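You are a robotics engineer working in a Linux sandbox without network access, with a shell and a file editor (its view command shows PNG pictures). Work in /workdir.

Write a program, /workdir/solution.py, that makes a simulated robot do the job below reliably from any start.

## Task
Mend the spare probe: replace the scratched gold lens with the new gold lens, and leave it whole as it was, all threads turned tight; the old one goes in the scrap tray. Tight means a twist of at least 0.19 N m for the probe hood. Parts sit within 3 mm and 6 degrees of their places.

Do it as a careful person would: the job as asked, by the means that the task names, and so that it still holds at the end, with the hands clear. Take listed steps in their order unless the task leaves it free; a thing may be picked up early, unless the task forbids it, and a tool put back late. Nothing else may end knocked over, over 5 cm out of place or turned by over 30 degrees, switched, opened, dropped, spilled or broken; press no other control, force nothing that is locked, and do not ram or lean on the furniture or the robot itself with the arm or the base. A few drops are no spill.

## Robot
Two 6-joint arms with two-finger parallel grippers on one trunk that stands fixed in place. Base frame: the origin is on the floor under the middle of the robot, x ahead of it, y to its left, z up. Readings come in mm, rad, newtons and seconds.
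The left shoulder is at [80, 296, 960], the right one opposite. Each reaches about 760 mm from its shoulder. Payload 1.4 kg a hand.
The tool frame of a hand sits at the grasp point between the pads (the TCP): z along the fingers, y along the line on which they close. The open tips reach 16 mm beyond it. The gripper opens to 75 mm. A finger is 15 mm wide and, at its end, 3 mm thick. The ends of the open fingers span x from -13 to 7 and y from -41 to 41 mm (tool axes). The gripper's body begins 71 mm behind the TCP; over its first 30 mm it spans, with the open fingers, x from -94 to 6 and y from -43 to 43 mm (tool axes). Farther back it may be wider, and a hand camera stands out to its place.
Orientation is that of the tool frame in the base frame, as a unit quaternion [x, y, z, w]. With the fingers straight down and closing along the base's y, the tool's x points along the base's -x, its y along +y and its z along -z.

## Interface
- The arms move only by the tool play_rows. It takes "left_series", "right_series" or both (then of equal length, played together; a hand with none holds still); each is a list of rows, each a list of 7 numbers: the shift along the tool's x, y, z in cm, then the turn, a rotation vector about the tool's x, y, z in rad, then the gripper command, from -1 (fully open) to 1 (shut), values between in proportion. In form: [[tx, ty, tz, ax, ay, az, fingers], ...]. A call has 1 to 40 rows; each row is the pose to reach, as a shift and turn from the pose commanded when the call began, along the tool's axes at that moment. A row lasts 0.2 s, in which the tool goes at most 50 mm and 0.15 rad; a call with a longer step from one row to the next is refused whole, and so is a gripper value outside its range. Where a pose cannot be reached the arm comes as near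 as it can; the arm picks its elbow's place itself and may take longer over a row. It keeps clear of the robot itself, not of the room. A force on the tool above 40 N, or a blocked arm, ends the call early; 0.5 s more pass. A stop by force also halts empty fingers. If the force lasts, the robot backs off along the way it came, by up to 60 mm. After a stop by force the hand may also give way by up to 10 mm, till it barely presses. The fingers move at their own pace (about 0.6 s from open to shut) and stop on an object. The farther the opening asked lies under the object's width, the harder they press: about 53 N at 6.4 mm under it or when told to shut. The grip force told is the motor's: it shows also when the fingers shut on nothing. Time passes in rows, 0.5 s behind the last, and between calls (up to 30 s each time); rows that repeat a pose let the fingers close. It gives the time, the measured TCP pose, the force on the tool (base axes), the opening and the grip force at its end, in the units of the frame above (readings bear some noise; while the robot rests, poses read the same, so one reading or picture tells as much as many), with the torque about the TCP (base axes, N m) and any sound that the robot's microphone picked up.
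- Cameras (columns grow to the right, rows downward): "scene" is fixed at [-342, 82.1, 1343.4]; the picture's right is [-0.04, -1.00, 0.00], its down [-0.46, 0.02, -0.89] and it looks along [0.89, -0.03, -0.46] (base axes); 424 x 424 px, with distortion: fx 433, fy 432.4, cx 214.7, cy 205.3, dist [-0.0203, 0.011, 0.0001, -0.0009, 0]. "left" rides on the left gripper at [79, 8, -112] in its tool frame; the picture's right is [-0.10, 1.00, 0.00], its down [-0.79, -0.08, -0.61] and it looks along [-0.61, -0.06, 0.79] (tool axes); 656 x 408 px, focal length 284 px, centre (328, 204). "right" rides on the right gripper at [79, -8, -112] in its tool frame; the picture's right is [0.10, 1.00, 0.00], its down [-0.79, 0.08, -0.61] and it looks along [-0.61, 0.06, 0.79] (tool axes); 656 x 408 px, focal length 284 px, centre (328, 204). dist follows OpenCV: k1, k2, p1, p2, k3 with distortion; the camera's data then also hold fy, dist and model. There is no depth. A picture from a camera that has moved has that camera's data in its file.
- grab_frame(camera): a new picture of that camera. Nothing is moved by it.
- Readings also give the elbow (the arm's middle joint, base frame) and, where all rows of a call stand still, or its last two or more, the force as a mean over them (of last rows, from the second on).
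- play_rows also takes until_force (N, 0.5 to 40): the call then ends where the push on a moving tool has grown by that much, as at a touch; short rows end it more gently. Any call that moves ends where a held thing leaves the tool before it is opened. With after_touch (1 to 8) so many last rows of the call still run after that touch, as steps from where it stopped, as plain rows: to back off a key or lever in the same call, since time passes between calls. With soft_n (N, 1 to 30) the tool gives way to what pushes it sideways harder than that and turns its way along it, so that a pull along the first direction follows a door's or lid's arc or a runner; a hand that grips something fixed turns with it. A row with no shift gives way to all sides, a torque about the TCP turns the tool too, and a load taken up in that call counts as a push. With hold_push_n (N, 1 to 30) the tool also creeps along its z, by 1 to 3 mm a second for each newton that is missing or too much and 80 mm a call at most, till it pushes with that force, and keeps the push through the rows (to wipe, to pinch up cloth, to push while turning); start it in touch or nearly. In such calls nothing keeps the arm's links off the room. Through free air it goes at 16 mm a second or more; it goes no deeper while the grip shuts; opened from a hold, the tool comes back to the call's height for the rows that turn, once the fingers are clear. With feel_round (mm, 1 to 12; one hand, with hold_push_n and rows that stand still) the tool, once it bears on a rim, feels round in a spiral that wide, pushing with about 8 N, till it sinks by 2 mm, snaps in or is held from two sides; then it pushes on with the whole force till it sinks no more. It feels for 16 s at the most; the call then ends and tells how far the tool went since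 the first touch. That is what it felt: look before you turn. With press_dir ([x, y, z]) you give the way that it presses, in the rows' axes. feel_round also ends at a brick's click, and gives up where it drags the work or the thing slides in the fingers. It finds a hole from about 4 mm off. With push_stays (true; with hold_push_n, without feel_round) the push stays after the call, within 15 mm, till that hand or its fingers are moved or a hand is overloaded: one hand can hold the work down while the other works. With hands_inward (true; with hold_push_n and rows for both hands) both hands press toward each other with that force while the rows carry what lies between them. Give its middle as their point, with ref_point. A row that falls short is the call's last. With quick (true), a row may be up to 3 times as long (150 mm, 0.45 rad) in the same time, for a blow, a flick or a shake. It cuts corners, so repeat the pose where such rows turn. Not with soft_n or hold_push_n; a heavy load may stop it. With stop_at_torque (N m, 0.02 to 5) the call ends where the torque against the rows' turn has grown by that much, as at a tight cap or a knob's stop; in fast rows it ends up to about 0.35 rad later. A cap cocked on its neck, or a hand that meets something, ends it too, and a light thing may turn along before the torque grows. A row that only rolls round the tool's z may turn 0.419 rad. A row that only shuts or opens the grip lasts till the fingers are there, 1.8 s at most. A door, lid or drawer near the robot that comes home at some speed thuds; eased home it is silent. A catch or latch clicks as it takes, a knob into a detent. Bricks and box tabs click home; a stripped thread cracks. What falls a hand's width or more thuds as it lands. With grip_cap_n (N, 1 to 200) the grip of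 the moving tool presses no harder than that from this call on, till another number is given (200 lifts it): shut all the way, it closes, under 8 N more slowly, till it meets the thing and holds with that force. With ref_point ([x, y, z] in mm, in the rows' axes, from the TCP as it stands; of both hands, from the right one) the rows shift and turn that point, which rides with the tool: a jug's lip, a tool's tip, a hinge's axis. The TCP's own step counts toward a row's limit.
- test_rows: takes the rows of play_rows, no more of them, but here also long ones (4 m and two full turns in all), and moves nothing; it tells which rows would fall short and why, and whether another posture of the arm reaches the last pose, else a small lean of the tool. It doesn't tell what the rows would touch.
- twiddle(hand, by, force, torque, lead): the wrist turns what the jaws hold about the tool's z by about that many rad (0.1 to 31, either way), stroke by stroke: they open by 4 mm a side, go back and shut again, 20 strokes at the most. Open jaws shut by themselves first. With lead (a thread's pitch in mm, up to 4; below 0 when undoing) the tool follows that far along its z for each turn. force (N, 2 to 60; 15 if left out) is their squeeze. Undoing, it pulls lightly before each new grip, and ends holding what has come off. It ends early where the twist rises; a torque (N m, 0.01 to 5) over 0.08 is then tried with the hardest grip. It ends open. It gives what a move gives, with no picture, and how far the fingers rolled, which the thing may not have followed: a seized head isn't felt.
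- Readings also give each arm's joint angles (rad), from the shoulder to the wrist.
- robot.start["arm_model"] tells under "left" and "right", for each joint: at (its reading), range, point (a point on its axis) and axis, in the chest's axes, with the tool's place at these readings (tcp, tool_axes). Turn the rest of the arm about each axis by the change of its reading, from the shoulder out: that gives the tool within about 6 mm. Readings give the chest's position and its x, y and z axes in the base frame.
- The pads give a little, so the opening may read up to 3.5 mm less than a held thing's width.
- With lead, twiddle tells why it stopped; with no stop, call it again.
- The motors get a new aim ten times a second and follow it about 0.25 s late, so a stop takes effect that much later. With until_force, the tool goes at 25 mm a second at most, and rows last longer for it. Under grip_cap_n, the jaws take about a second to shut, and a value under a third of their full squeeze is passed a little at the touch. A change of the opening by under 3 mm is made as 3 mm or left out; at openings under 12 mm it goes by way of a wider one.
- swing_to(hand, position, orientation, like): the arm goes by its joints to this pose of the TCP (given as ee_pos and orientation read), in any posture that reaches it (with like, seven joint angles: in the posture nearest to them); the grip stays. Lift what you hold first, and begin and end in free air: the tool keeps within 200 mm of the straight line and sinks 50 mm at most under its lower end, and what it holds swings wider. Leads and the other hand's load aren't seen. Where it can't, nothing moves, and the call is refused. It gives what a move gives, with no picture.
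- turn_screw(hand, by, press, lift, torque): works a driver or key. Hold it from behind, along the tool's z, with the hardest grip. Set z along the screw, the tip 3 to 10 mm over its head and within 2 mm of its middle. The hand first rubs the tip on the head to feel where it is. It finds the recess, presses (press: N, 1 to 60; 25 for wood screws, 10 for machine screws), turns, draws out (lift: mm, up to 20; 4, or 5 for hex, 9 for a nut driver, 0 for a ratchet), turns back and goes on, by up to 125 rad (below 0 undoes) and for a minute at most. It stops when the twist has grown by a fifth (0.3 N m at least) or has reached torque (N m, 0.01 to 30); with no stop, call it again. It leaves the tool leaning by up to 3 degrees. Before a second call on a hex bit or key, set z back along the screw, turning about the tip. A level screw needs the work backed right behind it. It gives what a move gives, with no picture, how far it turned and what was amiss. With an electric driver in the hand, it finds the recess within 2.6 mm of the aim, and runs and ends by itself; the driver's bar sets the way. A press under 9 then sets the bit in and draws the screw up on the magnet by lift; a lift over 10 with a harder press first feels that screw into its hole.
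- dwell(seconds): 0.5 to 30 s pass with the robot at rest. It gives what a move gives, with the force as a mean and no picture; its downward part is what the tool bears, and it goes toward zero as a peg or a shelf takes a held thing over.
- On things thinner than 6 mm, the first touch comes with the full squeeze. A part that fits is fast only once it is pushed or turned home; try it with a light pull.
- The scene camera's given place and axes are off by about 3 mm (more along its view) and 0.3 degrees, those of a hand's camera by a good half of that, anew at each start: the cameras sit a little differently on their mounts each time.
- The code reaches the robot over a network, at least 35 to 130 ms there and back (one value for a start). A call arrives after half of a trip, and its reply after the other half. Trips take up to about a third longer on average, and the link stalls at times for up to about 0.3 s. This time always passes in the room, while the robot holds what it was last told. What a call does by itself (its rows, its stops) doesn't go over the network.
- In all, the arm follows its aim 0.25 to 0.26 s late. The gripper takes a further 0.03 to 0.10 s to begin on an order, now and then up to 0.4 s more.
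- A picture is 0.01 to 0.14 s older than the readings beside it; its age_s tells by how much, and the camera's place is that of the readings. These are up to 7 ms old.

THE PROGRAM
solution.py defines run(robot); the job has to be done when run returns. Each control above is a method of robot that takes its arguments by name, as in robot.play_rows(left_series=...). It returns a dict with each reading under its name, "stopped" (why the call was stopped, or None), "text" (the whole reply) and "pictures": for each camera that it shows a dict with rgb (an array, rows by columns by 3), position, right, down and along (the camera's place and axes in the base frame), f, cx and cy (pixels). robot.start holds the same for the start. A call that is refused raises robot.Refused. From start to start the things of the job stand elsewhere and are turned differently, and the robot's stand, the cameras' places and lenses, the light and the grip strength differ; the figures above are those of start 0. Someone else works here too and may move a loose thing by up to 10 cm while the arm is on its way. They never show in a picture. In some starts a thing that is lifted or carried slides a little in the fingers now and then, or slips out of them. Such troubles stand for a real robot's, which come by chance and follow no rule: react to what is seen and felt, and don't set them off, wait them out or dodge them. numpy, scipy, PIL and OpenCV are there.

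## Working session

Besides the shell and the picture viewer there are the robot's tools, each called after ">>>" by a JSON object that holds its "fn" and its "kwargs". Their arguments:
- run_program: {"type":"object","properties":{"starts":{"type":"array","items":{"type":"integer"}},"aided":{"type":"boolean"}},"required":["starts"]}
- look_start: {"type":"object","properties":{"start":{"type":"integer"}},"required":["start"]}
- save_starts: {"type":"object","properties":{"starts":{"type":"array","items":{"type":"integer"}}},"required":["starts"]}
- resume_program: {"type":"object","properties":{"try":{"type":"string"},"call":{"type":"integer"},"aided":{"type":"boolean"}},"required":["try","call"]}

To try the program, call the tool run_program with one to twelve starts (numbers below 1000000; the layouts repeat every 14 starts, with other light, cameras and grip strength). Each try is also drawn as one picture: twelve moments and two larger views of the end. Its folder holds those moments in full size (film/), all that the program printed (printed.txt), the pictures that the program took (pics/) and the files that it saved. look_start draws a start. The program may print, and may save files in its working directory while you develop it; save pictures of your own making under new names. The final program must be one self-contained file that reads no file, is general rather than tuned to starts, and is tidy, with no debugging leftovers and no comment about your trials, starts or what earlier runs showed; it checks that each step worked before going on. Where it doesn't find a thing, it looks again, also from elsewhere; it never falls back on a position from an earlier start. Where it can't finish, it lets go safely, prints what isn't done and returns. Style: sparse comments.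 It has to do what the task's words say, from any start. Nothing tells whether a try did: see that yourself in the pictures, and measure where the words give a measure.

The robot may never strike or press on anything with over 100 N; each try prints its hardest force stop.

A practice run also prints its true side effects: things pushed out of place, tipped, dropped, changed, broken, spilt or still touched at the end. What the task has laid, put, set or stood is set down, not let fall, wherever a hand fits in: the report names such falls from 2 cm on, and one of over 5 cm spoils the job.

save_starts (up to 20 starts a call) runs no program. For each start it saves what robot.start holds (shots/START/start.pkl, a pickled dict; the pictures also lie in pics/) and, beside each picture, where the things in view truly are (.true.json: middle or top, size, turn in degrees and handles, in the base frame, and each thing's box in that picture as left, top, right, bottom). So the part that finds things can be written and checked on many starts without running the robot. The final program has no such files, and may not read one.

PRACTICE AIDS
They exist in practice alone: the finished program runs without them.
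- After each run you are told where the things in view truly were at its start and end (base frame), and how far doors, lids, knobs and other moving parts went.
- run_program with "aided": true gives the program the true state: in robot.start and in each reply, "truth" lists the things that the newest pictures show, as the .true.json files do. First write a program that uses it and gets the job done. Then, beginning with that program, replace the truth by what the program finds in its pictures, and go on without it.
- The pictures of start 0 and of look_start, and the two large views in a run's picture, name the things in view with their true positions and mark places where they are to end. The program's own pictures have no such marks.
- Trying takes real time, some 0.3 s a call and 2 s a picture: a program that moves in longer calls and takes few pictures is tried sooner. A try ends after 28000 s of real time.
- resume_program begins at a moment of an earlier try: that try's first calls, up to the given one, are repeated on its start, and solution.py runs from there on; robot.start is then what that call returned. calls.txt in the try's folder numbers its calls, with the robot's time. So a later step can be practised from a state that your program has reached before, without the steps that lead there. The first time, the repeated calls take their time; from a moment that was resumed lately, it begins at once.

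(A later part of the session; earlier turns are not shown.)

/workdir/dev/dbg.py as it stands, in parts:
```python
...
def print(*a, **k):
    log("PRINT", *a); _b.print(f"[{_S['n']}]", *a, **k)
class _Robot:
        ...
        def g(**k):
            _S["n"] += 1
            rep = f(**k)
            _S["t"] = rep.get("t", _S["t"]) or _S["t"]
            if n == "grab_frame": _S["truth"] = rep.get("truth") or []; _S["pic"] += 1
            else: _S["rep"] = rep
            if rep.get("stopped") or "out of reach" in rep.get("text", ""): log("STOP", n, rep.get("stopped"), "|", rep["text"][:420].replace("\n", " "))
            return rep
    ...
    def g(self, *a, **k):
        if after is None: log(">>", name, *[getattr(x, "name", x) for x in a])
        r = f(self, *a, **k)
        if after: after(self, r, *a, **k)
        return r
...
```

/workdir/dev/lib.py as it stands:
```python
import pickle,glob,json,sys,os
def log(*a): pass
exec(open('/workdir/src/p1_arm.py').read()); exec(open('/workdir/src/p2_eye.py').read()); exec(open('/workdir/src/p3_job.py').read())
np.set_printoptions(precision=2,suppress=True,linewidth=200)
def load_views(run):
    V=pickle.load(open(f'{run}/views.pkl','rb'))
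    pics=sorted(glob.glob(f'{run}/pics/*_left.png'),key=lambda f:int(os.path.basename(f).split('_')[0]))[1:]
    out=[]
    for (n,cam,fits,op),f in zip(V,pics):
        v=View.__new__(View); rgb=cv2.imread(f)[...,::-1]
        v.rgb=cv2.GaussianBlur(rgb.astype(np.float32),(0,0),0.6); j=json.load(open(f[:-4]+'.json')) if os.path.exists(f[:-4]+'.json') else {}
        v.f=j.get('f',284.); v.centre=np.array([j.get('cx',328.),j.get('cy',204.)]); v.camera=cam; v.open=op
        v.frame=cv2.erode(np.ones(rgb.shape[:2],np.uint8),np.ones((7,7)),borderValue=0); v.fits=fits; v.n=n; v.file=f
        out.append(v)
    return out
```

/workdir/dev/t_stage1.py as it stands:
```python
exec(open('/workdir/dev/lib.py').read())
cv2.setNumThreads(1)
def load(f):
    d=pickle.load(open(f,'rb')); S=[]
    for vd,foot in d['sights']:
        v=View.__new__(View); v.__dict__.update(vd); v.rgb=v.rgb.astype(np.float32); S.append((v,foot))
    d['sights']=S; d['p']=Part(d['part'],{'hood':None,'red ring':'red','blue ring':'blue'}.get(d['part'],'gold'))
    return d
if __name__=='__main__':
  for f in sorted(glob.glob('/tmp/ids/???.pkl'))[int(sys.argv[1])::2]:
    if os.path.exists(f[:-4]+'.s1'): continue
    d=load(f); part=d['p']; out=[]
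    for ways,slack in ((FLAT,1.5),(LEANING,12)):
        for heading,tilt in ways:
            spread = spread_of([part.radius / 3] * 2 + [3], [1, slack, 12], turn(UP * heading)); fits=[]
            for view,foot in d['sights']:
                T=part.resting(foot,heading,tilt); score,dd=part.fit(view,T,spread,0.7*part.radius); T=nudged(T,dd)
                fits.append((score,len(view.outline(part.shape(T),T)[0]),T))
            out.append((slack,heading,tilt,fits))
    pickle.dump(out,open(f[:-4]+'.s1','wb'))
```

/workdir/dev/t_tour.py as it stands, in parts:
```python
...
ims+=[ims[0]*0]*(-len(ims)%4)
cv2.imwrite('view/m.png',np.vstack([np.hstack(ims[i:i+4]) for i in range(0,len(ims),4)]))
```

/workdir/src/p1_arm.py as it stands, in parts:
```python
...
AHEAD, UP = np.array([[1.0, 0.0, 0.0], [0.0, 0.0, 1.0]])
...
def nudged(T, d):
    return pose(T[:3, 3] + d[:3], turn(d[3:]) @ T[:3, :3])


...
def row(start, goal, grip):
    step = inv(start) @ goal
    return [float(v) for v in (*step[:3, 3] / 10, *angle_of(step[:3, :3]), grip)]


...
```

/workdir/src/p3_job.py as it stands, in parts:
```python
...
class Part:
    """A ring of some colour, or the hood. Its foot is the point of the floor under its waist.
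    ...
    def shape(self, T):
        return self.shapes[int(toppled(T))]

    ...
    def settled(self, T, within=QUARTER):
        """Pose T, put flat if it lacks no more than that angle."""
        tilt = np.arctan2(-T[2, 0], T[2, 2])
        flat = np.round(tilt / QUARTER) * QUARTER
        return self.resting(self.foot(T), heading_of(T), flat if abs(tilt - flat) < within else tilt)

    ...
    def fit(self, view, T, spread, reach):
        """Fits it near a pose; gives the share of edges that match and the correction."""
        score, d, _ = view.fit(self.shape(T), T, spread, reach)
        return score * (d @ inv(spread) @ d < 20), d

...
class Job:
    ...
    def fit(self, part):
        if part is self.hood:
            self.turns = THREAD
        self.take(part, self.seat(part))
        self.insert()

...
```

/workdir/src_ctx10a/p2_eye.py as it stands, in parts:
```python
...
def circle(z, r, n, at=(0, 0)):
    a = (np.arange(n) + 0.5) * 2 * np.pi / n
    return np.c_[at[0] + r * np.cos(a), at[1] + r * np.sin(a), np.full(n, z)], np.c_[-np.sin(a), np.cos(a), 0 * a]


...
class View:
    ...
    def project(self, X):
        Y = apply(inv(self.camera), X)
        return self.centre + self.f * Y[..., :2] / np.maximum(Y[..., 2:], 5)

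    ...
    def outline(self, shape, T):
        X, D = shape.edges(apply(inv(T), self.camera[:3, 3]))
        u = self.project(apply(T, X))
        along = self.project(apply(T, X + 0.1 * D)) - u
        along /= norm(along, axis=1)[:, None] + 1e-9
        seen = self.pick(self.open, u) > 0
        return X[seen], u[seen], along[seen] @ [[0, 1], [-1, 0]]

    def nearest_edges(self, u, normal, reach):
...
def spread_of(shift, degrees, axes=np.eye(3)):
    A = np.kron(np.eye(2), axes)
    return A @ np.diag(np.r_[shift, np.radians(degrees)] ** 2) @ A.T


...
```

```bash
cd /workdir; cat dev/t_idset.py | head -60; cat > /tmp/q.py <<'EOF'
exec(open('/workdir/dev/t_stage1.py').read().split("if __name__")[0])
for f in sorted(glob.glob('/tmp/ids/???.pkl')):
    d=pickle.load(open(f,'rb')); S=pickle.load(open(f[:-4]+'.s1','rb'))
    part=Part(d['part'],{'hood':None,'red ring':'red','blue ring':'blue'}.get(d['part'],'gold'))
    ev=lambda s:np.mean([(sc-.45)*n for sc,n,T in s[3]])
    a,b=(max((s for s in S if s[0]==k),key=ev) for k in (1.5,12))
    def tl(s):
        T=max(s[3],key=lambda x:(x[0]-.45)*x[1])[2]; return int(np.degrees(np.arccos(T[2,2])))
    dist=norm(np.array(d['c'][:2])-d['foot'][:2])
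    if dist>25 or not(abs(d['tilt']-tl(a))<8 and ev(a)>35): print(f[-7:-4],d['run'][-12:],d['part'][:4],len(d['sights']),'dist',int(dist),'tilt',d['tilt'],'z',d['c'][2],'| flat',int(ev(a)),tl(a),'lean',int(ev(b)),tl(b))
EOF
python3 /tmp/q.py
```

```text
exec(open('/workdir/dev/lib.py').read())
import re
N={"hood": "probe hood", "red ring": "red stop ring", "blue ring": "blue lens", "scratched lens": "scratched gold lens", "new lens": "gold lens"}
def nums(s): return np.array([float(x) for x in re.findall(r'-?\d+\.?\d*',s)])
def cases(run):
    L=open(f'{run}/log.txt').read().split('\n'); V=None
    truth={}; T0=None; probe=None; looks=[]; n=0; last=None
    for l in L:
        if m:=re.match(r'\[ *(\d+) ',l): n=int(m[1])
        if m:=re.search(r'probe (\[[^]]*\])',l): probe=nums(m[1])
        if m:=re.search(r'T ([a-z ]+): (\[[^]]*\]).*tilt (\d+) yaw (-?[\d.]+)',l):
            truth[m[1]]=(nums(m[2]),int(m[3]),float(m[4]))
            if T0 is None and m[1]=='probe hood': T0=nums(m[2])
        if '>> locate' in l or '] votes' in l: looks=[]
        if m:=re.search(r'\] cands ([a-z ]+)(.*)',l):
            c=[nums(x) for x in re.findall(r'\[[^]]*\]',m[2])]
            if c: looks.append((n,c[0]))
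        if m:=re.search(r'\] identified ([a-z ]+) (\[[^]]*\]) (.*)',l):
            foot=nums(m[2]); name=m[1]; V=V or {v.n:v for v in load_views(run)}
            s=[(V[k],c) for k,c in looks if k in V and norm(c-foot)<45 and norm(V[k].camera[:3,3]-foot)<340][-3:]
            looks=[]
            if s and foot[2]<760 and N[name] in truth:
                c,tilt,yaw=truth[N[name]]
                for v,_ in s: v.rgb=v.rgb.astype(np.float16); v.fits=None
                yield dict(run=run[14:],n=n,part=name,foot=foot,sights=[(v.__dict__,f) for v,f in s],c=c+np.r_[probe-T0[:2],0],tilt=tilt,yaw=yaw,got=m[3]!='None')
if __name__=='__main__':
    data=[]
    for r in sorted(glob.glob('/workdir/runs/0*')):
        if os.path.exists(r+'/views.pkl') and r[14:17]>='038' and '] identified' in open(r+'/log.txt').read():
            k=collections.Counter()
            for d in cases(r):
                key=(d['part'],norm(d['c'][:2]-d['foot'][:2])<45 and tuple(np.round(d['c']/15))); k[key]+=1
                if k[key]<=(2 if key[1] else 5): data.append(d)
    pickle.dump(data,open('/tmp/idset.pkl','wb'))
    print(collections.Counter((d['part']=='hood',bool(norm(d['c'][:2]-d['foot'][:2])<45),d['got']) for d in data))
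001 038_start238 hood 3 dist 4 tilt 90 z 762.0 | flat 25 90 lean 1 157
004 038_start241 hood 3 dist 3 tilt 90 z 762.0 | flat 26 90 lean -11 145
005 038_start241 hood 3 dist 3 tilt 90 z 762.0 | flat 31 88 lean -19 155
013 039_start247 hood 3 dist 908 tilt 90 z 22.0 | flat -20 90 lean 25 63
014 039_start247 hood 3 dist 923 tilt 90 z 22.0 | flat -35 90 lean 12 66
015 039_start247 hood 3 dist 909 tilt 90 z 22.0 | flat -16 89 lean 21 62
016 039_start247 hood 3 dist 909 tilt 90 z 22.0 | flat -24 90 lean 25 63
017 039_start247 hood 3 dist 925 tilt 90 z 22.0 | flat -32 89 lean 11 65
020 040_start248 hood 3 dist 293 tilt 90 z 762.0 | flat -18 94 lean -3 64
022 040_start248 hood 3 dist 186 tilt 90 z 762.0 | flat 12 94 lean 4 63
024 040_start250 hood 1 dist 53 tilt 180 z 772.0 | flat 17 91 lean 2 113
025 040_start250 hood 1 dist 343 tilt 180 z 772.0 | flat -26 91 lean 13 72
041 049_start321 hood 3 dist 7 tilt 90 z 761.0 | flat 21 90 lean 1 22
052 050_start322 hood 3 dist 32 tilt 90 z 766.0 | flat 53 90 lean 4 50
054 050_start329 hood 2 dist 30 tilt 113 z 774.0 | flat 15 95 lean 15 110
055 050_start329 hood 3 dist 3 tilt 113 z 774.0 | flat -14 84 lean 2 112
056 050_start329 hood 2 dist 379 tilt 113 z 774.0 | flat -25 87 lean -27 57
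057 050_start329 hood 3 dist 406 tilt 113 z 774.0 | flat -33 1 lean -7 65
058 050_start329 hood 3 dist 404 tilt 113 z 774.0 | flat -22 90 lean -9 65
059 050_start329 hood 3 dist 406 tilt 113 z 774.0 | flat -11 90 lean 11 66
060 050_start329 hood 1 dist 352 tilt 113 z 774.0 | flat -25 90 lean -13 110
061 050_start330 hood 3 dist 293 tilt 90 z 22.0 | flat -21 92 lean -24 130
062 050_start330 hood 1 dist 278 tilt 90 z 22.0 | flat 0 90 lean 22 26
063 050_start330 hood 2 dist 269 tilt 90 z 22.0 | flat -1 90 lean -19 117
064 050_start330 hood 1 dist 229 tilt 90 z 22.0 | flat -16 84 lean 12 71
065 050_start330 hood 1 dist 291 tilt 90 z 22.0 | flat -37 90 lean -29 133
066 050_start331 hood 1 dist 97 tilt 113 z 774.0 | flat -28 0 lean -3 62
067 050_start331 hood 2 dist 60 tilt 113 z 774.0 | flat -19 2 lean 6 56
068 050_start331 hood 3 dist 41 tilt 113 z 774.0 | flat -13 85 lean -5 150
069 050_start331 hood 1 dist 115 tilt 113 z 774.0 | flat -27 0 lean 17 121
070 050_start331 hood 3 dist 46 tilt 113 z 774.0 | flat -21 92 lean -20 122
071 050_start331 hood 3 dist 3 tilt 113 z 774.0 | flat -13 90 lean 3 54
072 050_start331 hood 1 dist 110 tilt 113 z 774.0 | flat -22 90 lean 17 118
073 050_start332 hood 2 dist 786 tilt 180 z 32.0 | flat -9 94 lean -4 155
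074 050_start332 hood 2 dist 780 tilt 180 z 32.0 | flat -20 3 lean -10 157
075 050_start332 hood 3 dist 634 tilt 180 z 32.0 | flat -7 94 lean 6 63
076 050_start332 hood 3 dist 634 tilt 180 z 32.0 | flat -9 88 lean 10 64
077 050_start332 hood 1 dist 772 tilt 180 z 32.0 | flat -1 88 lean 26 51
078 051_start343 hood 1 dist 388 tilt 0 z 772.0 | flat -29 1 lean -23 56
079 051_start343 hood 2 dist 341 tilt 0 z 772.0 | flat -40 0 lean -27 122
081 052_start352 hood 3 dist 24 tilt 139 z 774.0 | flat -26 90 lean 18 137
082 052_start352 hood 3 dist 8 tilt 139 z 774.0 | flat -23 93 lean 18 140
084 052_start355 hood 3 dist 905 tilt 90 z 22.0 | flat -20 89 lean -4 70
085 052_start355 hood 3 dist 907 tilt 90 z 22.0 | flat -23 1 lean 1 61
086 052_start355 hood 1 dist 1115 tilt 90 z 22.0 | flat -10 0 lean 7 136
089 052_start357 hood 3 dist 2 tilt 124 z 776.0 | flat -7 93 lean 54 124
092 052_start360 hood 2 dist 205 tilt 90 z 762.0 | flat 2 91 lean -4 48
093 052_start360 hood 2 dist 51 tilt 90 z 762.0 | flat -24 88 lean -6 68
094 052_start360 hood 2 dist 52 tilt 90 z 762.0 | flat -28 91 lean -9 68
095 052_start360 hood 1 dist 205 tilt 90 z 762.0 | flat 34 91 lean 0 55
096 052_start360 hood 2 dist 209 tilt 90 z 762.0 | flat 2 91 lean 8 131
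097 052_start360 hood 2 dist 25 tilt 90 z 762.0 | flat 40 88 lean -8 152
099 052_start363 hood 3 dist 447 tilt 90 z 22.0 | flat -2 89 lean -5 70
100 052_start363 hood 2 dist 448 tilt 90 z 22.0 | flat -3 89 lean -6 108
113 038_start241 blue 1 dist 10 tilt 45 z 839.0 | flat 28 88 lean -10 24
151 048_start300 scra 2 dist 114 tilt 52 z 754.0 | flat -7 89 lean 2 123
152 048_start300 scra 3 dist 100 tilt 0 z 750.0 | flat -33 0 lean -29 24
153 048_start300 new  3 dist 105 tilt 0 z 750.0 | flat -11 89 lean -14 56
154 048_start300 new  3 dist 99 tilt 0 z 750.0 | flat -12 89 lean -6 30
155 048_start300 new  3 dist 96 tilt 0 z 750.0 | flat -1 92 lean -11 52
156 048_start300 new  3 dist 96 tilt 0 z 750.0 | flat -4 87 lean -11 62
157 048_start300 new  3 dist 97 tilt 0 z 750.0 | flat 0 88 lean -13 62
159 049_start321 red  3 dist 2 tilt 90 z 755.0 | flat 22 90 lean 8 125
160 049_start321 red  3 dist 0 tilt 90 z 755.0 | flat 21 89 lean 5 126
185 052_start361 red  3 dist 6 tilt 0 z 758.0 | flat 31 0 lean 27 174
```

```bash
cd /workdir; cat > dev/t_stage2.py <<'EOF'
exec(open('/workdir/dev/t_stage1.py').read().split("if __name__")[0])
out=[]
for f in sorted(glob.glob('/tmp/ids/???.pkl'))[int(sys.argv[1])::2]:
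    d=load(f); S=pickle.load(open(f[:-4]+'.s1','rb')); part=d['p']
    res=[]
    for k in (1.5,12):
        props=sorted([((sc-.45)*n,np.mean([(a-.45)*b for a,b,_ in s[3]]),T) for s in S if s[0]==k for sc,n,T in s[3]],key=lambda p:-p[0])
        bymean=sorted([(np.mean([(a-.45)*b for a,b,_ in s[3]]),)+max((((a-.45)*b,T) for a,b,T in s[3]),key=first) for s in S if s[0]==k],key=lambda p:-p[0])
        P=[('single',c,m,T) for c,m,T in props[:5]]+[('mean',c,m,T) for m,c,T in bymean[:4]]
        for src,c,m,T in P:
            T=part.settled(T,0.2); fits=[]
            for view,foot in d['sights']:
                sc,dd=part.fit(view,T,spread_of([3,3,2],[1.5]*3),5); U=nudged(T,dd)
                fits.append((sc,len(view.outline(part.shape(U),U)[0]),U))
            res.append((k,src,c,m,T,fits))
    out.append((f[-7:-4],{k:d[k] for k in('run','part','foot','c','tilt','yaw')},len(d['sights']),res))
pickle.dump(out,open(f'/tmp/st2_{sys.argv[1]}.pkl','wb'))
EOF
time (python3 dev/t_stage2.py 0 & python3 dev/t_stage2.py 1; wait)
cat > dev/t_stage2b.py <<'EOF'
exec(open('/workdir/dev/lib.py').read())
D=sorted(pickle.load(open('/tmp/st2_0.pkl','rb'))+pickle.load(open('/tmp/st2_1.pkl','rb')),key=first)
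tl=lambda T:int(np.degrees(np.arccos(np.clip(T[2,2],-1,1))))
for name,d,n,res in D:
    part=Part(d['part'],{'hood':None,'red ring':'red','blue ring':'blue'}.get(d['part'],'gold'))
    ev=lambda r:np.mean([(a-.45)*b for a,b,_ in r[5]])
    a,b=(max((r for r in res if r[0]==k),key=ev) for k in (1.5,12))
    off=lambda r:int(norm(part.foot(r[4])[:2]-d['c'][:2]))
    good=lambda r:off(r)<15 and abs(tl(r[4])-d['tilt'])<12
    if not(good(a) and ev(a)>35 and ev(a)>ev(b)-5): print(name,d['run'][-3:],d['part'][:4],n,'tilt',d['tilt'],*['| %s %3d (%3d) t%3d off%4d %s'%('OK' if good(r) else '  ',ev(r),r[3],tl(r[4]),off(r),' '.join('%.2f'%f[0] for f in r[5]).ljust(14)) for r in (a,b)])
EOF
python3 dev/t_stage2b.py
```

```text
013 247 hood 3 tilt 90 |    -18 (-20) t 90 off 909 0.29 0.29 0.32 |     31 ( 25) t 63 off 900 0.57 0.61 0.62
014 247 hood 3 tilt 90 |    -29 (-38) t 90 off 929 0.26 0.27 0.26 |     13 ( 12) t 65 off 908 0.52 0.50 0.51
015 247 hood 3 tilt 90 |    -16 (-16) t 90 off 928 0.42 0.32 0.29 |     37 ( 21) t 62 off 900 0.66 0.67 0.60
016 247 hood 3 tilt 90 |    -23 (-24) t 90 off 913 0.24 0.29 0.26 |     34 ( 25) t 63 off 901 0.65 0.63 0.59
017 247 hood 3 tilt 90 |    -25 (-32) t 90 off 931 0.28 0.30 0.29 |     11 ( 11) t 65 off 909 0.50 0.50 0.50
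020 248 hood 3 tilt 90 |    -25 (-18) t 90 off 293 0.49 0.15 0.29 |      0 ( -3) t 63 off 295 0.52 0.52 0.23
022 248 hood 3 tilt 90 |     19 (-29) t 90 off 197 0.53 0.54 0.55 |     17 (  4) t 63 off 220 0.54 0.52 0.51
024 250 hood 1 tilt 180 |     19 ( 17) t 90 off  59 0.55           |     11 (  0) t153 off  70 0.57          
025 250 hood 1 tilt 180 |    -20 (-26) t 90 off 370 0.36           |     12 ( 13) t 72 off 364 0.51          
049 321 hood 2 tilt 90 | OK  34 ( 41) t 90 off   3 0.67 0.59      |     29 ( 14) t 53 off  22 0.63 0.64     
054 329 hood 2 tilt 113 |     -5 ( 15) t 90 off  18 0.34 0.46      | OK  50 ( 15) t111 off   1 0.71 0.67     
055 329 hood 3 tilt 113 |    -17 (-25) t  0 off   7 0.30 0.38 0.29 | OK  38 (  2) t112 off   0 0.68 0.72 0.61
056 329 hood 2 tilt 113 |     15 (-25) t 90 off 371 0.59 0.44      |    -24 (-29) t157 off 379 0.21 0.44     
057 329 hood 3 tilt 113 |    -35 (-37) t 90 off 416 0.27 0.27 0.31 |     -7 ( -7) t 65 off 412 0.57 0.53 0.16
058 329 hood 3 tilt 113 |    -12 (-26) t 90 off 429 0.53 0.28 0.25 |    -12 ( -9) t 65 off 413 0.53 0.54 0.12
059 329 hood 3 tilt 113 |      3 (-11) t 90 off 429 0.52 0.52 0.32 |     15 ( 11) t 64 off 413 0.52 0.51 0.53
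060 329 hood 1 tilt 113 |    -28 (-25) t 90 off 369 0.33           |    -17 (-13) t110 off 370 0.36          
061 330 hood 3 tilt 90 |    -10 (-25) t 90 off 310 0.57 0.29 0.36 |    -30 (-28) t152 off 303 0.32 0.37 0.20
062 330 hood 1 tilt 90 |      7 (  0) t 90 off 334 0.49           |     21 ( 22) t 26 off 315 0.59          
063 330 hood 2 tilt 90 |      0 ( -1) t 90 off 271 0.59 0.29      |    -18 (-25) t156 off 304 0.37 0.33     
064 330 hood 1 tilt 90 |    -21 (-16) t 90 off 254 0.35           |     11 ( 12) t 71 off 237 0.50          
065 330 hood 1 tilt 90 |    -27 (-42) t 90 off 290 0.33           |    -13 (-29) t133 off 291 0.38          
066 331 hood 1 tilt 113 |    -24 (-28) t  0 off  91 0.31           |      5 ( -3) t 62 off  94 0.47          
067 331 hood 2 tilt 113 |    -17 (-19) t  0 off  45 0.26 0.43      |      9 ( -3) t150 off  22 0.56 0.42     
068 331 hood 3 tilt 113 |     -3 (-20) t 90 off  15 0.28 0.34 0.62 |    -12 (-39) t 60 off  40 0.37 0.25 0.59
069 331 hood 1 tilt 113 |    -31 (-27) t  0 off  95 0.27           |     19 ( 17) t121 off  89 0.55          
070 331 hood 3 tilt 113 |    -21 (-33) t 90 off  70 0.30 0.40 0.22 |    -10 (-34) t124 off  24 0.30 0.29 0.59
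071 331 hood 3 tilt 113 |    -14 (-13) t 90 off   4 0.29 0.56 0.33 | OK   1 ( -7) t122 off  13 0.35 0.43 0.55
072 331 hood 1 tilt 113 |    -26 (-28) t 90 off  81 0.31           |     18 ( 17) t118 off  88 0.54          
073 332 hood 2 tilt 180 |     13 (-23) t 90 off 795 0.60 0.43      |     -5 (-10) t 24 off 795 0.40 0.43     
074 332 hood 2 tilt 180 |     12 (-45) t 90 off 782 0.61 0.43      |     -2 (-13) t129 off 775 0.47 0.40     
075 332 hood 3 tilt 180 |    -14 (-18) t 90 off 642 0.35 0.32 0.50 |      2 (  6) t 63 off 623 0.51 0.61 0.27
076 332 hood 3 tilt 180 |     -8 ( -9) t 90 off 642 0.37 0.33 0.55 |     10 ( 10) t 63 off 629 0.61 0.55 0.34
077 332 hood 1 tilt 180 |     44 ( -1) t 90 off 769 0.64           |     31 ( 26) t 51 off 767 0.59          
078 343 hood 1 tilt 0 |    -28 (-29) t 90 off 343 0.24           |      0 (-31) t136 off 363 0.45          
079 343 hood 2 tilt 0 |    -45 (-50) t180 off 346 0.28 0.17      |    -36 (-27) t122 off 351 0.23 0.26     
081 352 hood 3 tilt 139 |    -31 (-26) t 90 off   5 0.31 0.36 0.20 | OK  41 ( 18) t138 off   1 0.77 0.62 0.67
082 352 hood 3 tilt 139 |    -24 (-24) t 90 off   3 0.30 0.29 0.39 | OK  42 ( 18) t140 off   1 0.69 0.67 0.74
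084 355 hood 3 tilt 90 |      0 (-23) t 90 off 935 0.41 0.45 0.50 |    -10 ( -7) t 61 off 898 0.57 0.40 0.23
085 355 hood 3 tilt 90 |    -14 (-30) t 90 off 927 0.35 0.35 0.45 |      0 (  1) t 61 off 895 0.56 0.55 0.26
086 355 hood 1 tilt 90 |    -14 (-10) t  0 off1151 0.23           |      5 (  7) t136 off1140 0.49          
089 357 hood 3 tilt 124 |     -4 ( -7) t 90 off   4 0.44 0.38 0.49 | OK  54 ( 54) t124 off   1 0.88 0.79 0.70
092 360 hood 2 tilt 90 |      2 (  2) t 90 off 213 0.60 0.31      |      4 ( -4) t 48 off 211 0.59 0.34     
093 360 hood 2 tilt 90 |     -6 (-40) t 90 off  67 0.28 0.54      |     -2 ( -6) t 68 off  74 0.59 0.30     
094 360 hood 2 tilt 90 |    -12 (-41) t 90 off  68 0.22 0.55      |     -8 ( -9) t 68 off  78 0.57 0.27     
095 360 hood 1 tilt 90 |     43 ( -5) t 90 off 207 0.64           |     10 (  0) t 55 off 187 0.50          
096 360 hood 2 tilt 90 |      0 (  2) t 90 off 214 0.59 0.30      |      1 (  8) t131 off 224 0.58 0.31     
099 363 hood 3 tilt 90 |      1 ( -2) t 90 off 447 0.41 0.51 0.48 |     37 ( -5) t 70 off 463 0.69 0.66 0.70
100 363 hood 2 tilt 90 |      0 ( -3) t 90 off 446 0.50 0.40      |      8 ( -6) t108 off 459 0.52 0.50     
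113 241 blue 1 tilt 45 |     25 ( 28) t 90 off   9 0.74           |     -9 (-10) t 24 off  12 0.38          
131 247 blue 3 tilt 180 | OK  57 ( 54) t180 off   3 0.69 0.71 0.78 | OK  62 ( 39) t180 off   3 0.73 0.76 0.78
151 300 scra 2 tilt 52 |     -8 (-15) t 90 off 112 0.53 0.16      |      4 (  2) t123 off 103 0.70 0.21     
152 300 scra 3 tilt 0 |    -31 (-36) t 90 off 113 0.15 0.27 0.21 |    -33 (-29) t 24 off 100 0.30 0.16 0.15
153 300 new  3 tilt 0 |     -6 (-11) t 90 off 105 0.31 0.52 0.42 |    -21 (-17) t 24 off 111 0.27 0.28 0.33
154 300 new  3 tilt 0 |     -5 (-14) t 90 off 106 0.36 0.39 0.53 |    -17 ( -7) t 47 off  84 0.21 0.48 0.27
155 300 new  3 tilt 0 |     -1 ( -1) t 90 off 115 0.31 0.38 0.69 |    -14 (-18) t119 off 116 0.35 0.29 0.50
156 300 new  3 tilt 0 |     -6 ( -5) t 90 off  97 0.33 0.56 0.27 |     -8 (-11) t 60 off 120 0.34 0.35 0.52
157 300 new  3 tilt 0 |    -11 (  0) t 90 off 101 0.53 0.25 0.29 |    -16 (-16) t 22 off 110 0.39 0.27 0.30
159 321 red  3 tilt 90 | OK  23 (  3) t 90 off   1 0.72 0.58 0.55 |      6 (  4) t117 off   5 0.38 0.38 0.69
160 321 red  3 tilt 90 | OK  25 ( 21) t 90 off   1 0.63 0.60 0.66 |      1 (  5) t126 off  14 0.37 0.70 0.30
165 320 scra 1 tilt 0 | OK  47 ( 49) t  0 off   2 0.81           |     80 ( 40) t124 off  16 0.86          
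185 361 red  3 tilt 0 | OK  33 ( 31) t  0 off   2 0.89 0.72 0.79 |     15 ( 21) t179 off   2 0.34 0.64 0.79
real	4m1.262s
user	7m47.805s
sys	0m6.822s
```

```bash
cd /workdir; cat > dev/t_stage2c.py <<'EOF'
exec(open('/workdir/dev/t_stage1.py').read().split("if __name__")[0])
D=dict((x[0],x) for x in pickle.load(open('/tmp/st2_0.pkl','rb'))+pickle.load(open('/tmp/st2_1.pkl','rb')))
ims=[]
for name in sys.argv[1:]:
    d=load(f'/tmp/ids/{name}.pkl'); res=D[name][3]; part=d['p']
    r=max(res,key=lambda r:np.mean([(a-.45)*b for a,b,_ in r[5]])); row=[]
    for (v,_),(sc,n,T) in zip(d['sights'],r[5]):
        im=cv2.resize(np.clip(v.rgb[...,::-1]*1.4,0,255).astype(np.uint8),None,fx=1.5,fy=1.5,interpolation=cv2.INTER_CUBIC)
        for x,y in v.outline(part.shape(T),T)[1]: cv2.circle(im,(int(1.5*x),int(1.5*y)),1,(0,255,0),-1)
        u=(1.5*v.project(part.foot(T)+20*UP)).astype(int); a=np.pad(im,((130,130),(130,130),(0,0)))[u[1]:u[1]+260,u[0]:u[0]+260].copy()
        cv2.putText(a,f'{name} {sc:.2f}',(2,14),0,.5,(0,255,255),1); row.append(a)
    ims.append(np.hstack(row+[row[0]*0]*(3-len(row))))
ims+=[ims[0]*0]*(len(ims)%2)
cv2.imwrite('view/m.png',np.vstack([np.hstack(ims[i:i+2]) for i in range(0,len(ims),2)]))
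EOF
python3 dev/t_stage2c.py 015 099 077 095 022 055 081 071
```

```text
Traceback (most recent call last):
  File "/workdir/dev/t_stage2c.py", line 11, in <module>
    cv2.putText(a,f'{name} {sc:.2f}',(2,14),0,.5,(0,255,255),1); row.append(a)
    ~~~~~~~~~~~^^^^^^^^^^^^^^^^^^^^^^^^^^^^^^^^^^^^^^^^^^^^^^^^
cv2.error: OpenCV(4.12.0) :-1: error: (-5:Bad argument) in function 'putText'
> Overload resolution failed:
>  - Layout of the output array img is incompatible with cv::Mat
>  - Expected Ptr<cv::UMat> for argument 'img'
```

View /workdir/view/m.png

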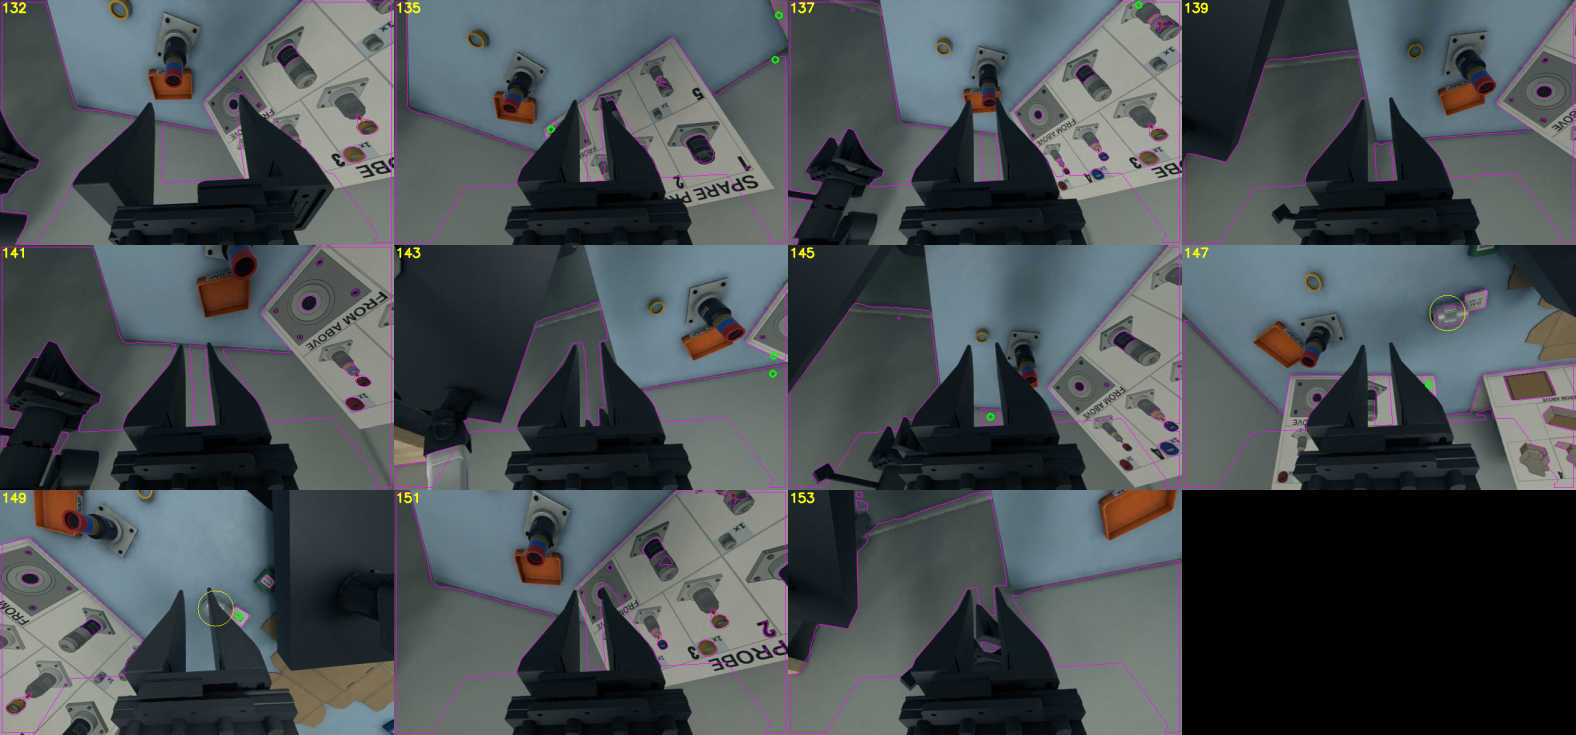

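```bash
cd /workdir; sed -i 's/a=np.pad(im,((130,130),(130,130),(0,0)))\[u\[1\]:u\[1\]+260,u\[0\]:u\[0\]+260\].copy()/u=np.clip(u,0,[980,610]); a=np.pad(im,((130,130),(130,130),(0,0)))[u[1]:u[1]+260,u[0]:u[0]+260].copy()/' dev/t_stage2c.py; python3 dev/t_stage2c.py 015 099 077 095 022 055 081 071
```

```text
(no output)
```

View /workdir/view/m.png

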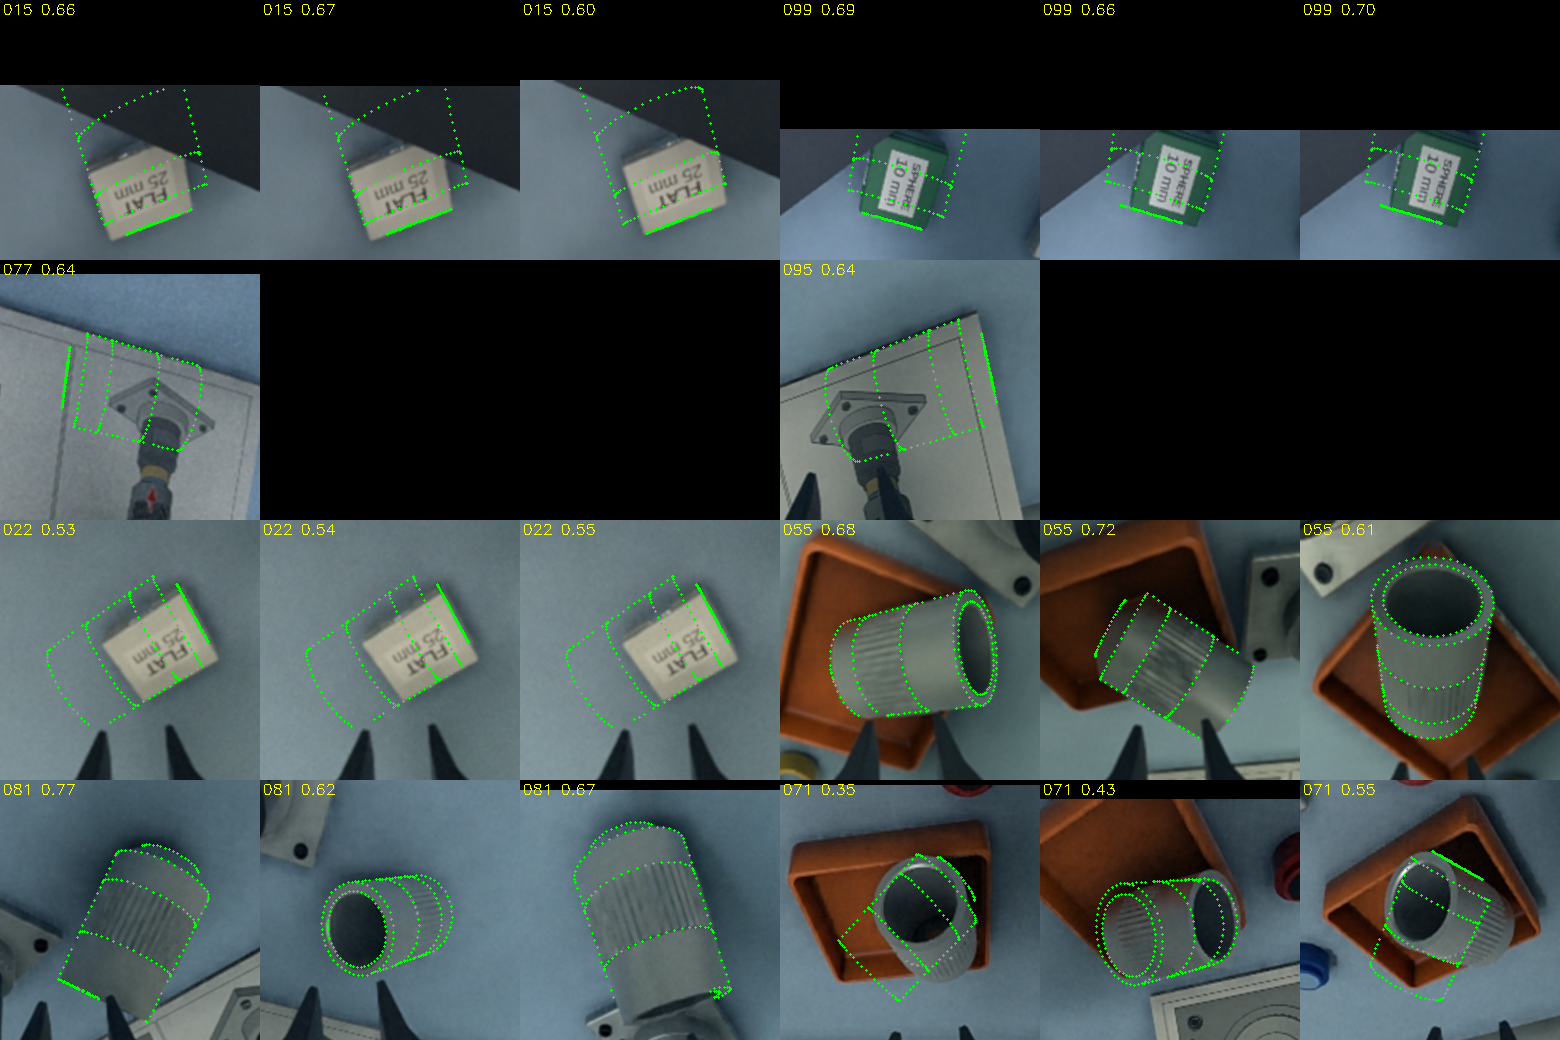

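```bash
cd /workdir; cat > dev/t_stage3.py <<'EOF'
exec(open('/workdir/dev/t_stage1.py').read().split("if __name__")[0])
def support(self, shape, T):
    _, u, normal = self.outline(shape, T)
    if len(u)<30: return 0.,0.
    edge, strength = self.nearest_edges(u, normal, 2)
    matched = (norm(edge - u, axis=1) < 0.7) & (strength > 0.1)
    crowd = (norm(u[:, None] - u, axis=2) < 4).sum(1)
    return (matched / crowd).sum(), (1/crowd).sum()
out=[]
for f in sorted(glob.glob('/tmp/ids/???.pkl'))[int(sys.argv[1])::2]:
    d=load(f); S=pickle.load(open(f[:-4]+'.s1','rb')); part=d['p']; res=[]
    for k in (1.5,12):
        props=[]
        for s in S:
            if s[0]==k:
                for (view,_),(sc,n,T) in zip(d['sights'],s[3]):
                    if sc>0:
                        m,t=support(view,part.shape(T),T); props.append((m-.45*t,T))
        props.sort(key=lambda p:-p[0])
        for rank,(c,T) in enumerate(props[:8]):
            T=part.settled(T,0.2); fits=[]
            for view,foot in d['sights']:
                sc,dd=part.fit(view,T,spread_of([3,3,2],[1.5]*3),5); U=nudged(T,dd)
                m,t=support(view,part.shape(U),U)
                fits.append((m*(sc>0),t,U))
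            res.append((k,rank,c,0,T,fits))
    out.append((f[-7:-4],{k:d[k] for k in('run','part','foot','c','tilt','yaw')},len(d['sights']),res))
pickle.dump(out,open(f'/tmp/st3_{sys.argv[1]}.pkl','wb'))
EOF
time (python3 dev/t_stage3.py 0 & python3 dev/t_stage3.py 1; wait)
cat > dev/t_stage3b.py <<'EOF'
exec(open('/workdir/dev/lib.py').read())
D=sorted(pickle.load(open('/tmp/st3_0.pkl','rb'))+pickle.load(open('/tmp/st3_1.pkl','rb')),key=first)
tl=lambda T:int(np.degrees(np.arccos(np.clip(T[2,2],-1,1))))
base,K=float(sys.argv[1]),int(sys.argv[2]); rows=[]
for name,d,n,res in D:
    part=Part(d['part'],{'hood':None,'red ring':'red','blue ring':'blue'}.get(d['part'],'gold'))
    ev=lambda r:sum(m-base*t for m,t,_ in r[5])/max(2,n) if sys.argv[3]=='c' else sum(m for m,t,_ in r[5])/(1e-6+sum(t for m,t,_ in r[5]))*100
    off=lambda r:int(norm(part.foot(r[4])[:2]-d['c'][:2]))
    good=lambda r:off(r)<15 and abs(tl(r[4])-d['tilt'])<12
    for k in (1.5,12):
        R=[r for r in res if r[0]==k and r[1]<K]
        if R:
            r=max(R,key=ev); rows.append((d['part']=='hood',k,good(r),ev(r),name,n,off(r),tl(r[4]),d['tilt']))
flatok={r[4] for r in rows if r[1]==1.5 and r[2]}
for hood in (True,False):
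  for k in (1.5,12):
    G=sorted(r[3:] for r in rows if r[:3]==(hood,k,True) and (k==1.5 or r[4] not in flatok)); B=sorted(r[3:] for r in rows if r[:3]==(hood,k,False) and (k==1.5 or r[4] not in flatok))
    f=lambda L:' '.join(f'{r[0]:.0f}({r[1]},n{r[2]},o{r[3]},t{r[4]}/{r[5]})' for r in L)
    print('hood' if hood else 'ring',k,'good',len(G),'median',np.median([g[0] for g in G] or [0]).round(),f(G[:8]),'\n      bad',f(B[:-8:-1]))
EOF
for a in "0.45 8 c" "0.35 8 c" "0.35 4 c" "0 8 s"; do echo "== $a"; python3 dev/t_stage3b.py $a; done
```

```text
== 0.45 8 c
hood 1.5 good 53 median 21.0 6(049,n2,o3,t90/90) 9(050,n2,o8,t90/90) 11(028,n3,o1,t90/90) 12(053,n3,o2,t90/90) 13(047,n3,o2,t90/90) 14(023,n3,o3,t90/90) 14(021,n3,o3,t90/90) 15(097,n2,o2,t90/90) 
      bad 3(099,n3,o463,t90/90) 1(074,n2,o782,t90/180) 1(095,n1,o208,t90/90) 1(100,n2,o459,t90/90) 0(077,n1,o769,t90/180) -0(024,n1,o55,t90/180) -0(076,n3,o642,t90/180)
hood 12 good 5 median 20.0 14(081,n3,o1,t138/139) 14(054,n2,o1,t111/113) 20(055,n3,o0,t112/113) 21(082,n3,o1,t140/139) 21(089,n3,o1,t124/124) 
      bad 2(099,n3,o463,t70/90) 0(024,n1,o67,t113/180) 0(067,n2,o22,t150/113) -0(086,n1,o1140,t136/90) -1(062,n1,o324,t24/90) -2(096,n2,o224,t131/90) -2(077,n1,o776,t124/180)
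ring 1.5 good 83 median 13.0 4(160,n3,o2,t90/90) 5(159,n3,o2,t90/90) 5(165,n1,o2,t0/0) 6(115,n3,o5,t90/90) 6(114,n3,o7,t90/90) 7(167,n1,o5,t0/0) 7(111,n3,o4,t90/88) 7(110,n3,o5,t90/90) 
      bad 5(113,n1,o9,t90/45) -2(155,n3,o115,t90/0) -2(156,n3,o118,t90/0) -3(151,n2,o97,t90/52) -3(154,n3,o108,t90/0) -3(157,n3,o126,t90/0) -3(153,n3,o123,t90/0)
ring 12 good 0 median 0.0  
      bad -0(151,n2,o103,t123/52) -1(113,n1,o13,t67/45) -2(156,n3,o120,t60/0) -3(155,n3,o109,t56/0) -4(157,n3,o92,t63/0) -4(154,n3,o105,t120/0) -4(153,n3,o111,t59/0)
== 0.35 8 c
hood 1.5 good 53 median 28.0 10(049,n2,o3,t90/90) 13(050,n2,o8,t90/90) 17(028,n3,o1,t90/90) 20(053,n3,o2,t90/90) 21(047,n3,o2,t90/90) 21(023,n3,o3,t90/90) 21(021,n3,o3,t90/90) 22(097,n2,o2,t90/90) 
      bad 7(099,n3,o447,t90/90) 7(074,n2,o782,t90/180) 6(100,n2,o446,t90/90) 5(075,n3,o642,t90/180) 5(073,n2,o795,t90/180) 5(056,n2,o371,t90/113) 5(089,n3,o10,t90/124)
hood 12 good 5 median 28.0 19(054,n2,o1,t111/113) 21(081,n3,o1,t138/139) 28(089,n3,o1,t124/124) 29(055,n3,o0,t112/113) 29(082,n3,o1,t140/139) 
      bad 6(099,n3,o463,t70/90) 4(073,n2,o807,t28/180) 4(096,n2,o224,t131/90) 3(067,n2,o22,t150/113) 3(016,n3,o901,t63/90) 3(015,n3,o900,t62/90) 3(013,n3,o900,t63/90)
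ring 1.5 good 83 median 17.0 7(165,n1,o2,t0/0) 7(160,n3,o2,t90/90) 7(159,n3,o2,t90/90) 8(115,n3,o5,t90/90) 8(114,n3,o7,t90/90) 8(167,n1,o5,t0/0) 9(111,n3,o4,t90/88) 10(110,n3,o5,t90/90) 
      bad 7(113,n1,o9,t90/45) 1(155,n3,o115,t90/0) 1(156,n3,o118,t90/0) -0(157,n3,o126,t90/0) -0(154,n3,o108,t90/0) -1(151,n2,o97,t90/52) -1(153,n3,o123,t90/0)
ring 12 good 0 median 0.0  
      bad 1(113,n1,o13,t67/45) 1(156,n3,o120,t60/0) 0(151,n2,o103,t123/52) 0(155,n3,o97,t127/0) -1(154,n3,o105,t120/0) -1(153,n3,o111,t59/0) -1(157,n3,o117,t25/0)
== 0.35 4 c
hood 1.5 good 53 median 28.0 10(049,n2,o3,t90/90) 13(050,n2,o8,t90/90) 17(028,n3,o1,t90/90) 20(053,n3,o2,t90/90) 21(047,n3,o2,t90/90) 21(023,n3,o3,t90/90) 21(021,n3,o3,t90/90) 22(097,n2,o2,t90/90) 
      bad 7(099,n3,o447,t90/90) 7(074,n2,o782,t90/180) 6(100,n2,o446,t90/90) 5(075,n3,o642,t90/180) 5(073,n2,o795,t90/180) 5(056,n2,o371,t90/113) 5(089,n3,o10,t90/124)
hood 12 good 5 median 28.0 19(054,n2,o1,t111/113) 21(081,n3,o1,t138/139) 28(089,n3,o1,t124/124) 29(055,n3,o0,t112/113) 29(082,n3,o1,t140/139) 
      bad 6(099,n3,o463,t70/90) 4(096,n2,o224,t131/90) 3(067,n2,o22,t150/113) 3(016,n3,o901,t63/90) 3(015,n3,o900,t62/90) 3(013,n3,o900,t63/90) 3(071,n3,o31,t126/113)
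ring 1.5 good 83 median 17.0 6(159,n3,o1,t90/90) 7(165,n1,o2,t0/0) 7(160,n3,o2,t90/90) 8(115,n3,o7,t90/90) 8(114,n3,o7,t90/90) 8(167,n1,o5,t0/0) 9(109,n3,o5,t90/90) 9(111,n3,o4,t90/88) 
      bad 7(113,n1,o9,t90/45) 1(155,n3,o115,t90/0) 1(156,n3,o118,t90/0) -0(157,n3,o126,t90/0) -1(151,n2,o97,t90/52) -1(154,n3,o101,t90/0) -1(153,n3,o123,t90/0)
ring 12 good 0 median 0.0  
      bad 1(113,n1,o9,t114/45) 1(156,n3,o120,t60/0) 0(151,n2,o103,t123/52) 0(155,n3,o97,t127/0) -1(154,n3,o94,t28/0) -1(153,n3,o111,t59/0) -1(157,n3,o92,t63/0)
== 0 8 s
hood 1.5 good 53 median 72.0 60(028,n3,o1,t90/90) 61(047,n3,o2,t90/90) 61(053,n3,o2,t90/90) 62(049,n2,o3,t90/90) 64(023,n3,o3,t90/90) 65(097,n2,o2,t90/90) 65(041,n3,o1,t90/90) 65(021,n3,o3,t90/90) 
      bad 52(099,n3,o463,t90/90) 47(074,n2,o782,t90/180) 46(095,n1,o208,t90/90) 46(100,n2,o459,t90/90) 45(077,n1,o769,t90/180) 44(075,n3,o642,t90/180) 44(076,n3,o642,t90/180)
hood 12 good 5 median 70.0 65(081,n3,o1,t138/139) 67(055,n3,o0,t112/113) 70(082,n3,o1,t140/139) 72(054,n2,o1,t111/113) 74(089,n3,o1,t124/124) 
      bad 50(099,n3,o463,t70/90) 48(024,n1,o67,t113/180) 45(067,n2,o22,t150/113) 43(086,n1,o1140,t136/90) 42(073,n2,o807,t28/180) 42(096,n2,o224,t131/90) 40(077,n1,o767,t154/180)
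ring 1.5 good 82 median 83.0 63(160,n3,o2,t90/90) 66(159,n3,o2,t90/90) 69(115,n3,o5,t90/90) 70(114,n3,o7,t90/90) 73(145,n3,o6,t90/90) 75(111,n3,o4,t90/88) 75(110,n3,o5,t90/90) 76(109,n3,o5,t90/90) 
      bad 82(113,n1,o9,t90/45) 82(106,n3,o1,t0/180) 39(155,n3,o115,t90/0) 37(156,n3,o118,t90/0) 34(157,n3,o126,t90/0) 33(154,n3,o108,t90/0) 31(151,n2,o97,t90/52)
ring 12 good 1 median 83.0 83(106,n3,o1,t180/180) 
      bad 42(113,n1,o13,t67/45) 40(151,n2,o103,t123/52) 38(156,n3,o120,t60/0) 36(155,n3,o97,t127/0) 32(154,n3,o94,t28/0) 32(157,n3,o117,t25/0) 32(153,n3,o111,t59/0)
real	4m29.575s
user	8m46.706s
sys	0m6.603s
```

```bash
cd /workdir; cat > dev/t_stage3c.py <<'EOF'
exec(open('/workdir/dev/lib.py').read())
D=sorted(pickle.load(open('/tmp/st3_0.pkl','rb'))+pickle.load(open('/tmp/st3_1.pkl','rb')),key=first)
tl=lambda T:int(np.degrees(np.arccos(np.clip(T[2,2],-1,1))))
for sure in (0.54,0.62,0.68,0.75,1):
  G=[];B=[];miss=[]; nl=0
  for name,d,n,res in D:
    part=Part(d['part'],{'hood':None,'red ring':'red','blue ring':'blue'}.get(d['part'],'gold'))
    off=lambda r:int(norm(part.foot(r[4])[:2]-d['c'][:2]))
    best=(0,None)
    for k in (1.5,12):
        R=[r for r in res if r[0]==k and r[1]<5]
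        if R and best[0]<sure:
            r=max(R,key=lambda r:sum(m-.4*t for m,t,_ in r[5])); sh=sum(m for m,t,_ in r[5])/(5+sum(t for m,t,_ in r[5]))
            best=max(best,(sh,r),key=first)
    if best[1] is None: continue
    sh,r=best; (G if off(r)<15 and abs(tl(r[4])-d['tilt'])<12 else B).append((round(float(sh),2),name,d['part'][:4],off(r),tl(r[4]),d['tilt']))
  print(sure,len(G),sorted(G)[:5],'\n    ',sorted(B)[:-6:-1])
EOF
python3 dev/t_stage3c.py
```

```text
0.54 141 [(0.57, '159', 'red ', 1, 90, 90), (0.58, '049', 'hood', 3, 90, 90), (0.59, '028', 'hood', 1, 90, 90), (0.59, '160', 'red ', 2, 90, 90), (0.6, '047', 'hood', 2, 90, 90)] 
     [(0.7, '113', 'blue', 9, 90, 45), (0.48, '099', 'hood', 447, 90, 90), (0.45, '074', 'hood', 782, 90, 180), (0.44, '100', 'hood', 463, 90, 90), (0.44, '095', 'hood', 208, 90, 90)]
0.62 141 [(0.57, '159', 'red ', 1, 90, 90), (0.58, '049', 'hood', 3, 90, 90), (0.59, '028', 'hood', 1, 90, 90), (0.59, '160', 'red ', 2, 90, 90), (0.6, '047', 'hood', 2, 90, 90)] 
     [(0.7, '113', 'blue', 9, 90, 45), (0.48, '099', 'hood', 447, 90, 90), (0.45, '074', 'hood', 782, 90, 180), (0.44, '100', 'hood', 463, 90, 90), (0.44, '095', 'hood', 208, 90, 90)]
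0.68 141 [(0.57, '159', 'red ', 1, 90, 90), (0.58, '049', 'hood', 3, 90, 90), (0.59, '028', 'hood', 1, 90, 90), (0.59, '160', 'red ', 2, 90, 90), (0.6, '047', 'hood', 2, 90, 90)] 
     [(0.7, '113', 'blue', 9, 90, 45), (0.48, '099', 'hood', 447, 90, 90), (0.45, '074', 'hood', 782, 90, 180), (0.44, '100', 'hood', 463, 90, 90), (0.44, '095', 'hood', 208, 90, 90)]
0.75 141 [(0.57, '159', 'red ', 1, 90, 90), (0.58, '049', 'hood', 3, 90, 90), (0.59, '028', 'hood', 1, 90, 90), (0.59, '160', 'red ', 2, 90, 90), (0.6, '047', 'hood', 2, 90, 90)] 
     [(0.7, '113', 'blue', 9, 90, 45), (0.48, '099', 'hood', 447, 90, 90), (0.45, '074', 'hood', 782, 90, 180), (0.44, '100', 'hood', 463, 90, 90), (0.44, '095', 'hood', 208, 90, 90)]
1 141 [(0.57, '159', 'red ', 1, 90, 90), (0.58, '049', 'hood', 3, 90, 90), (0.59, '028', 'hood', 1, 90, 90), (0.59, '160', 'red ', 2, 90, 90), (0.6, '047', 'hood', 2, 90, 90)] 
     [(0.7, '113', 'blue', 9, 90, 45), (0.48, '099', 'hood', 447, 90, 90), (0.45, '074', 'hood', 782, 90, 180), (0.44, '100', 'hood', 463, 90, 90), (0.44, '095', 'hood', 208, 90, 90)]
```

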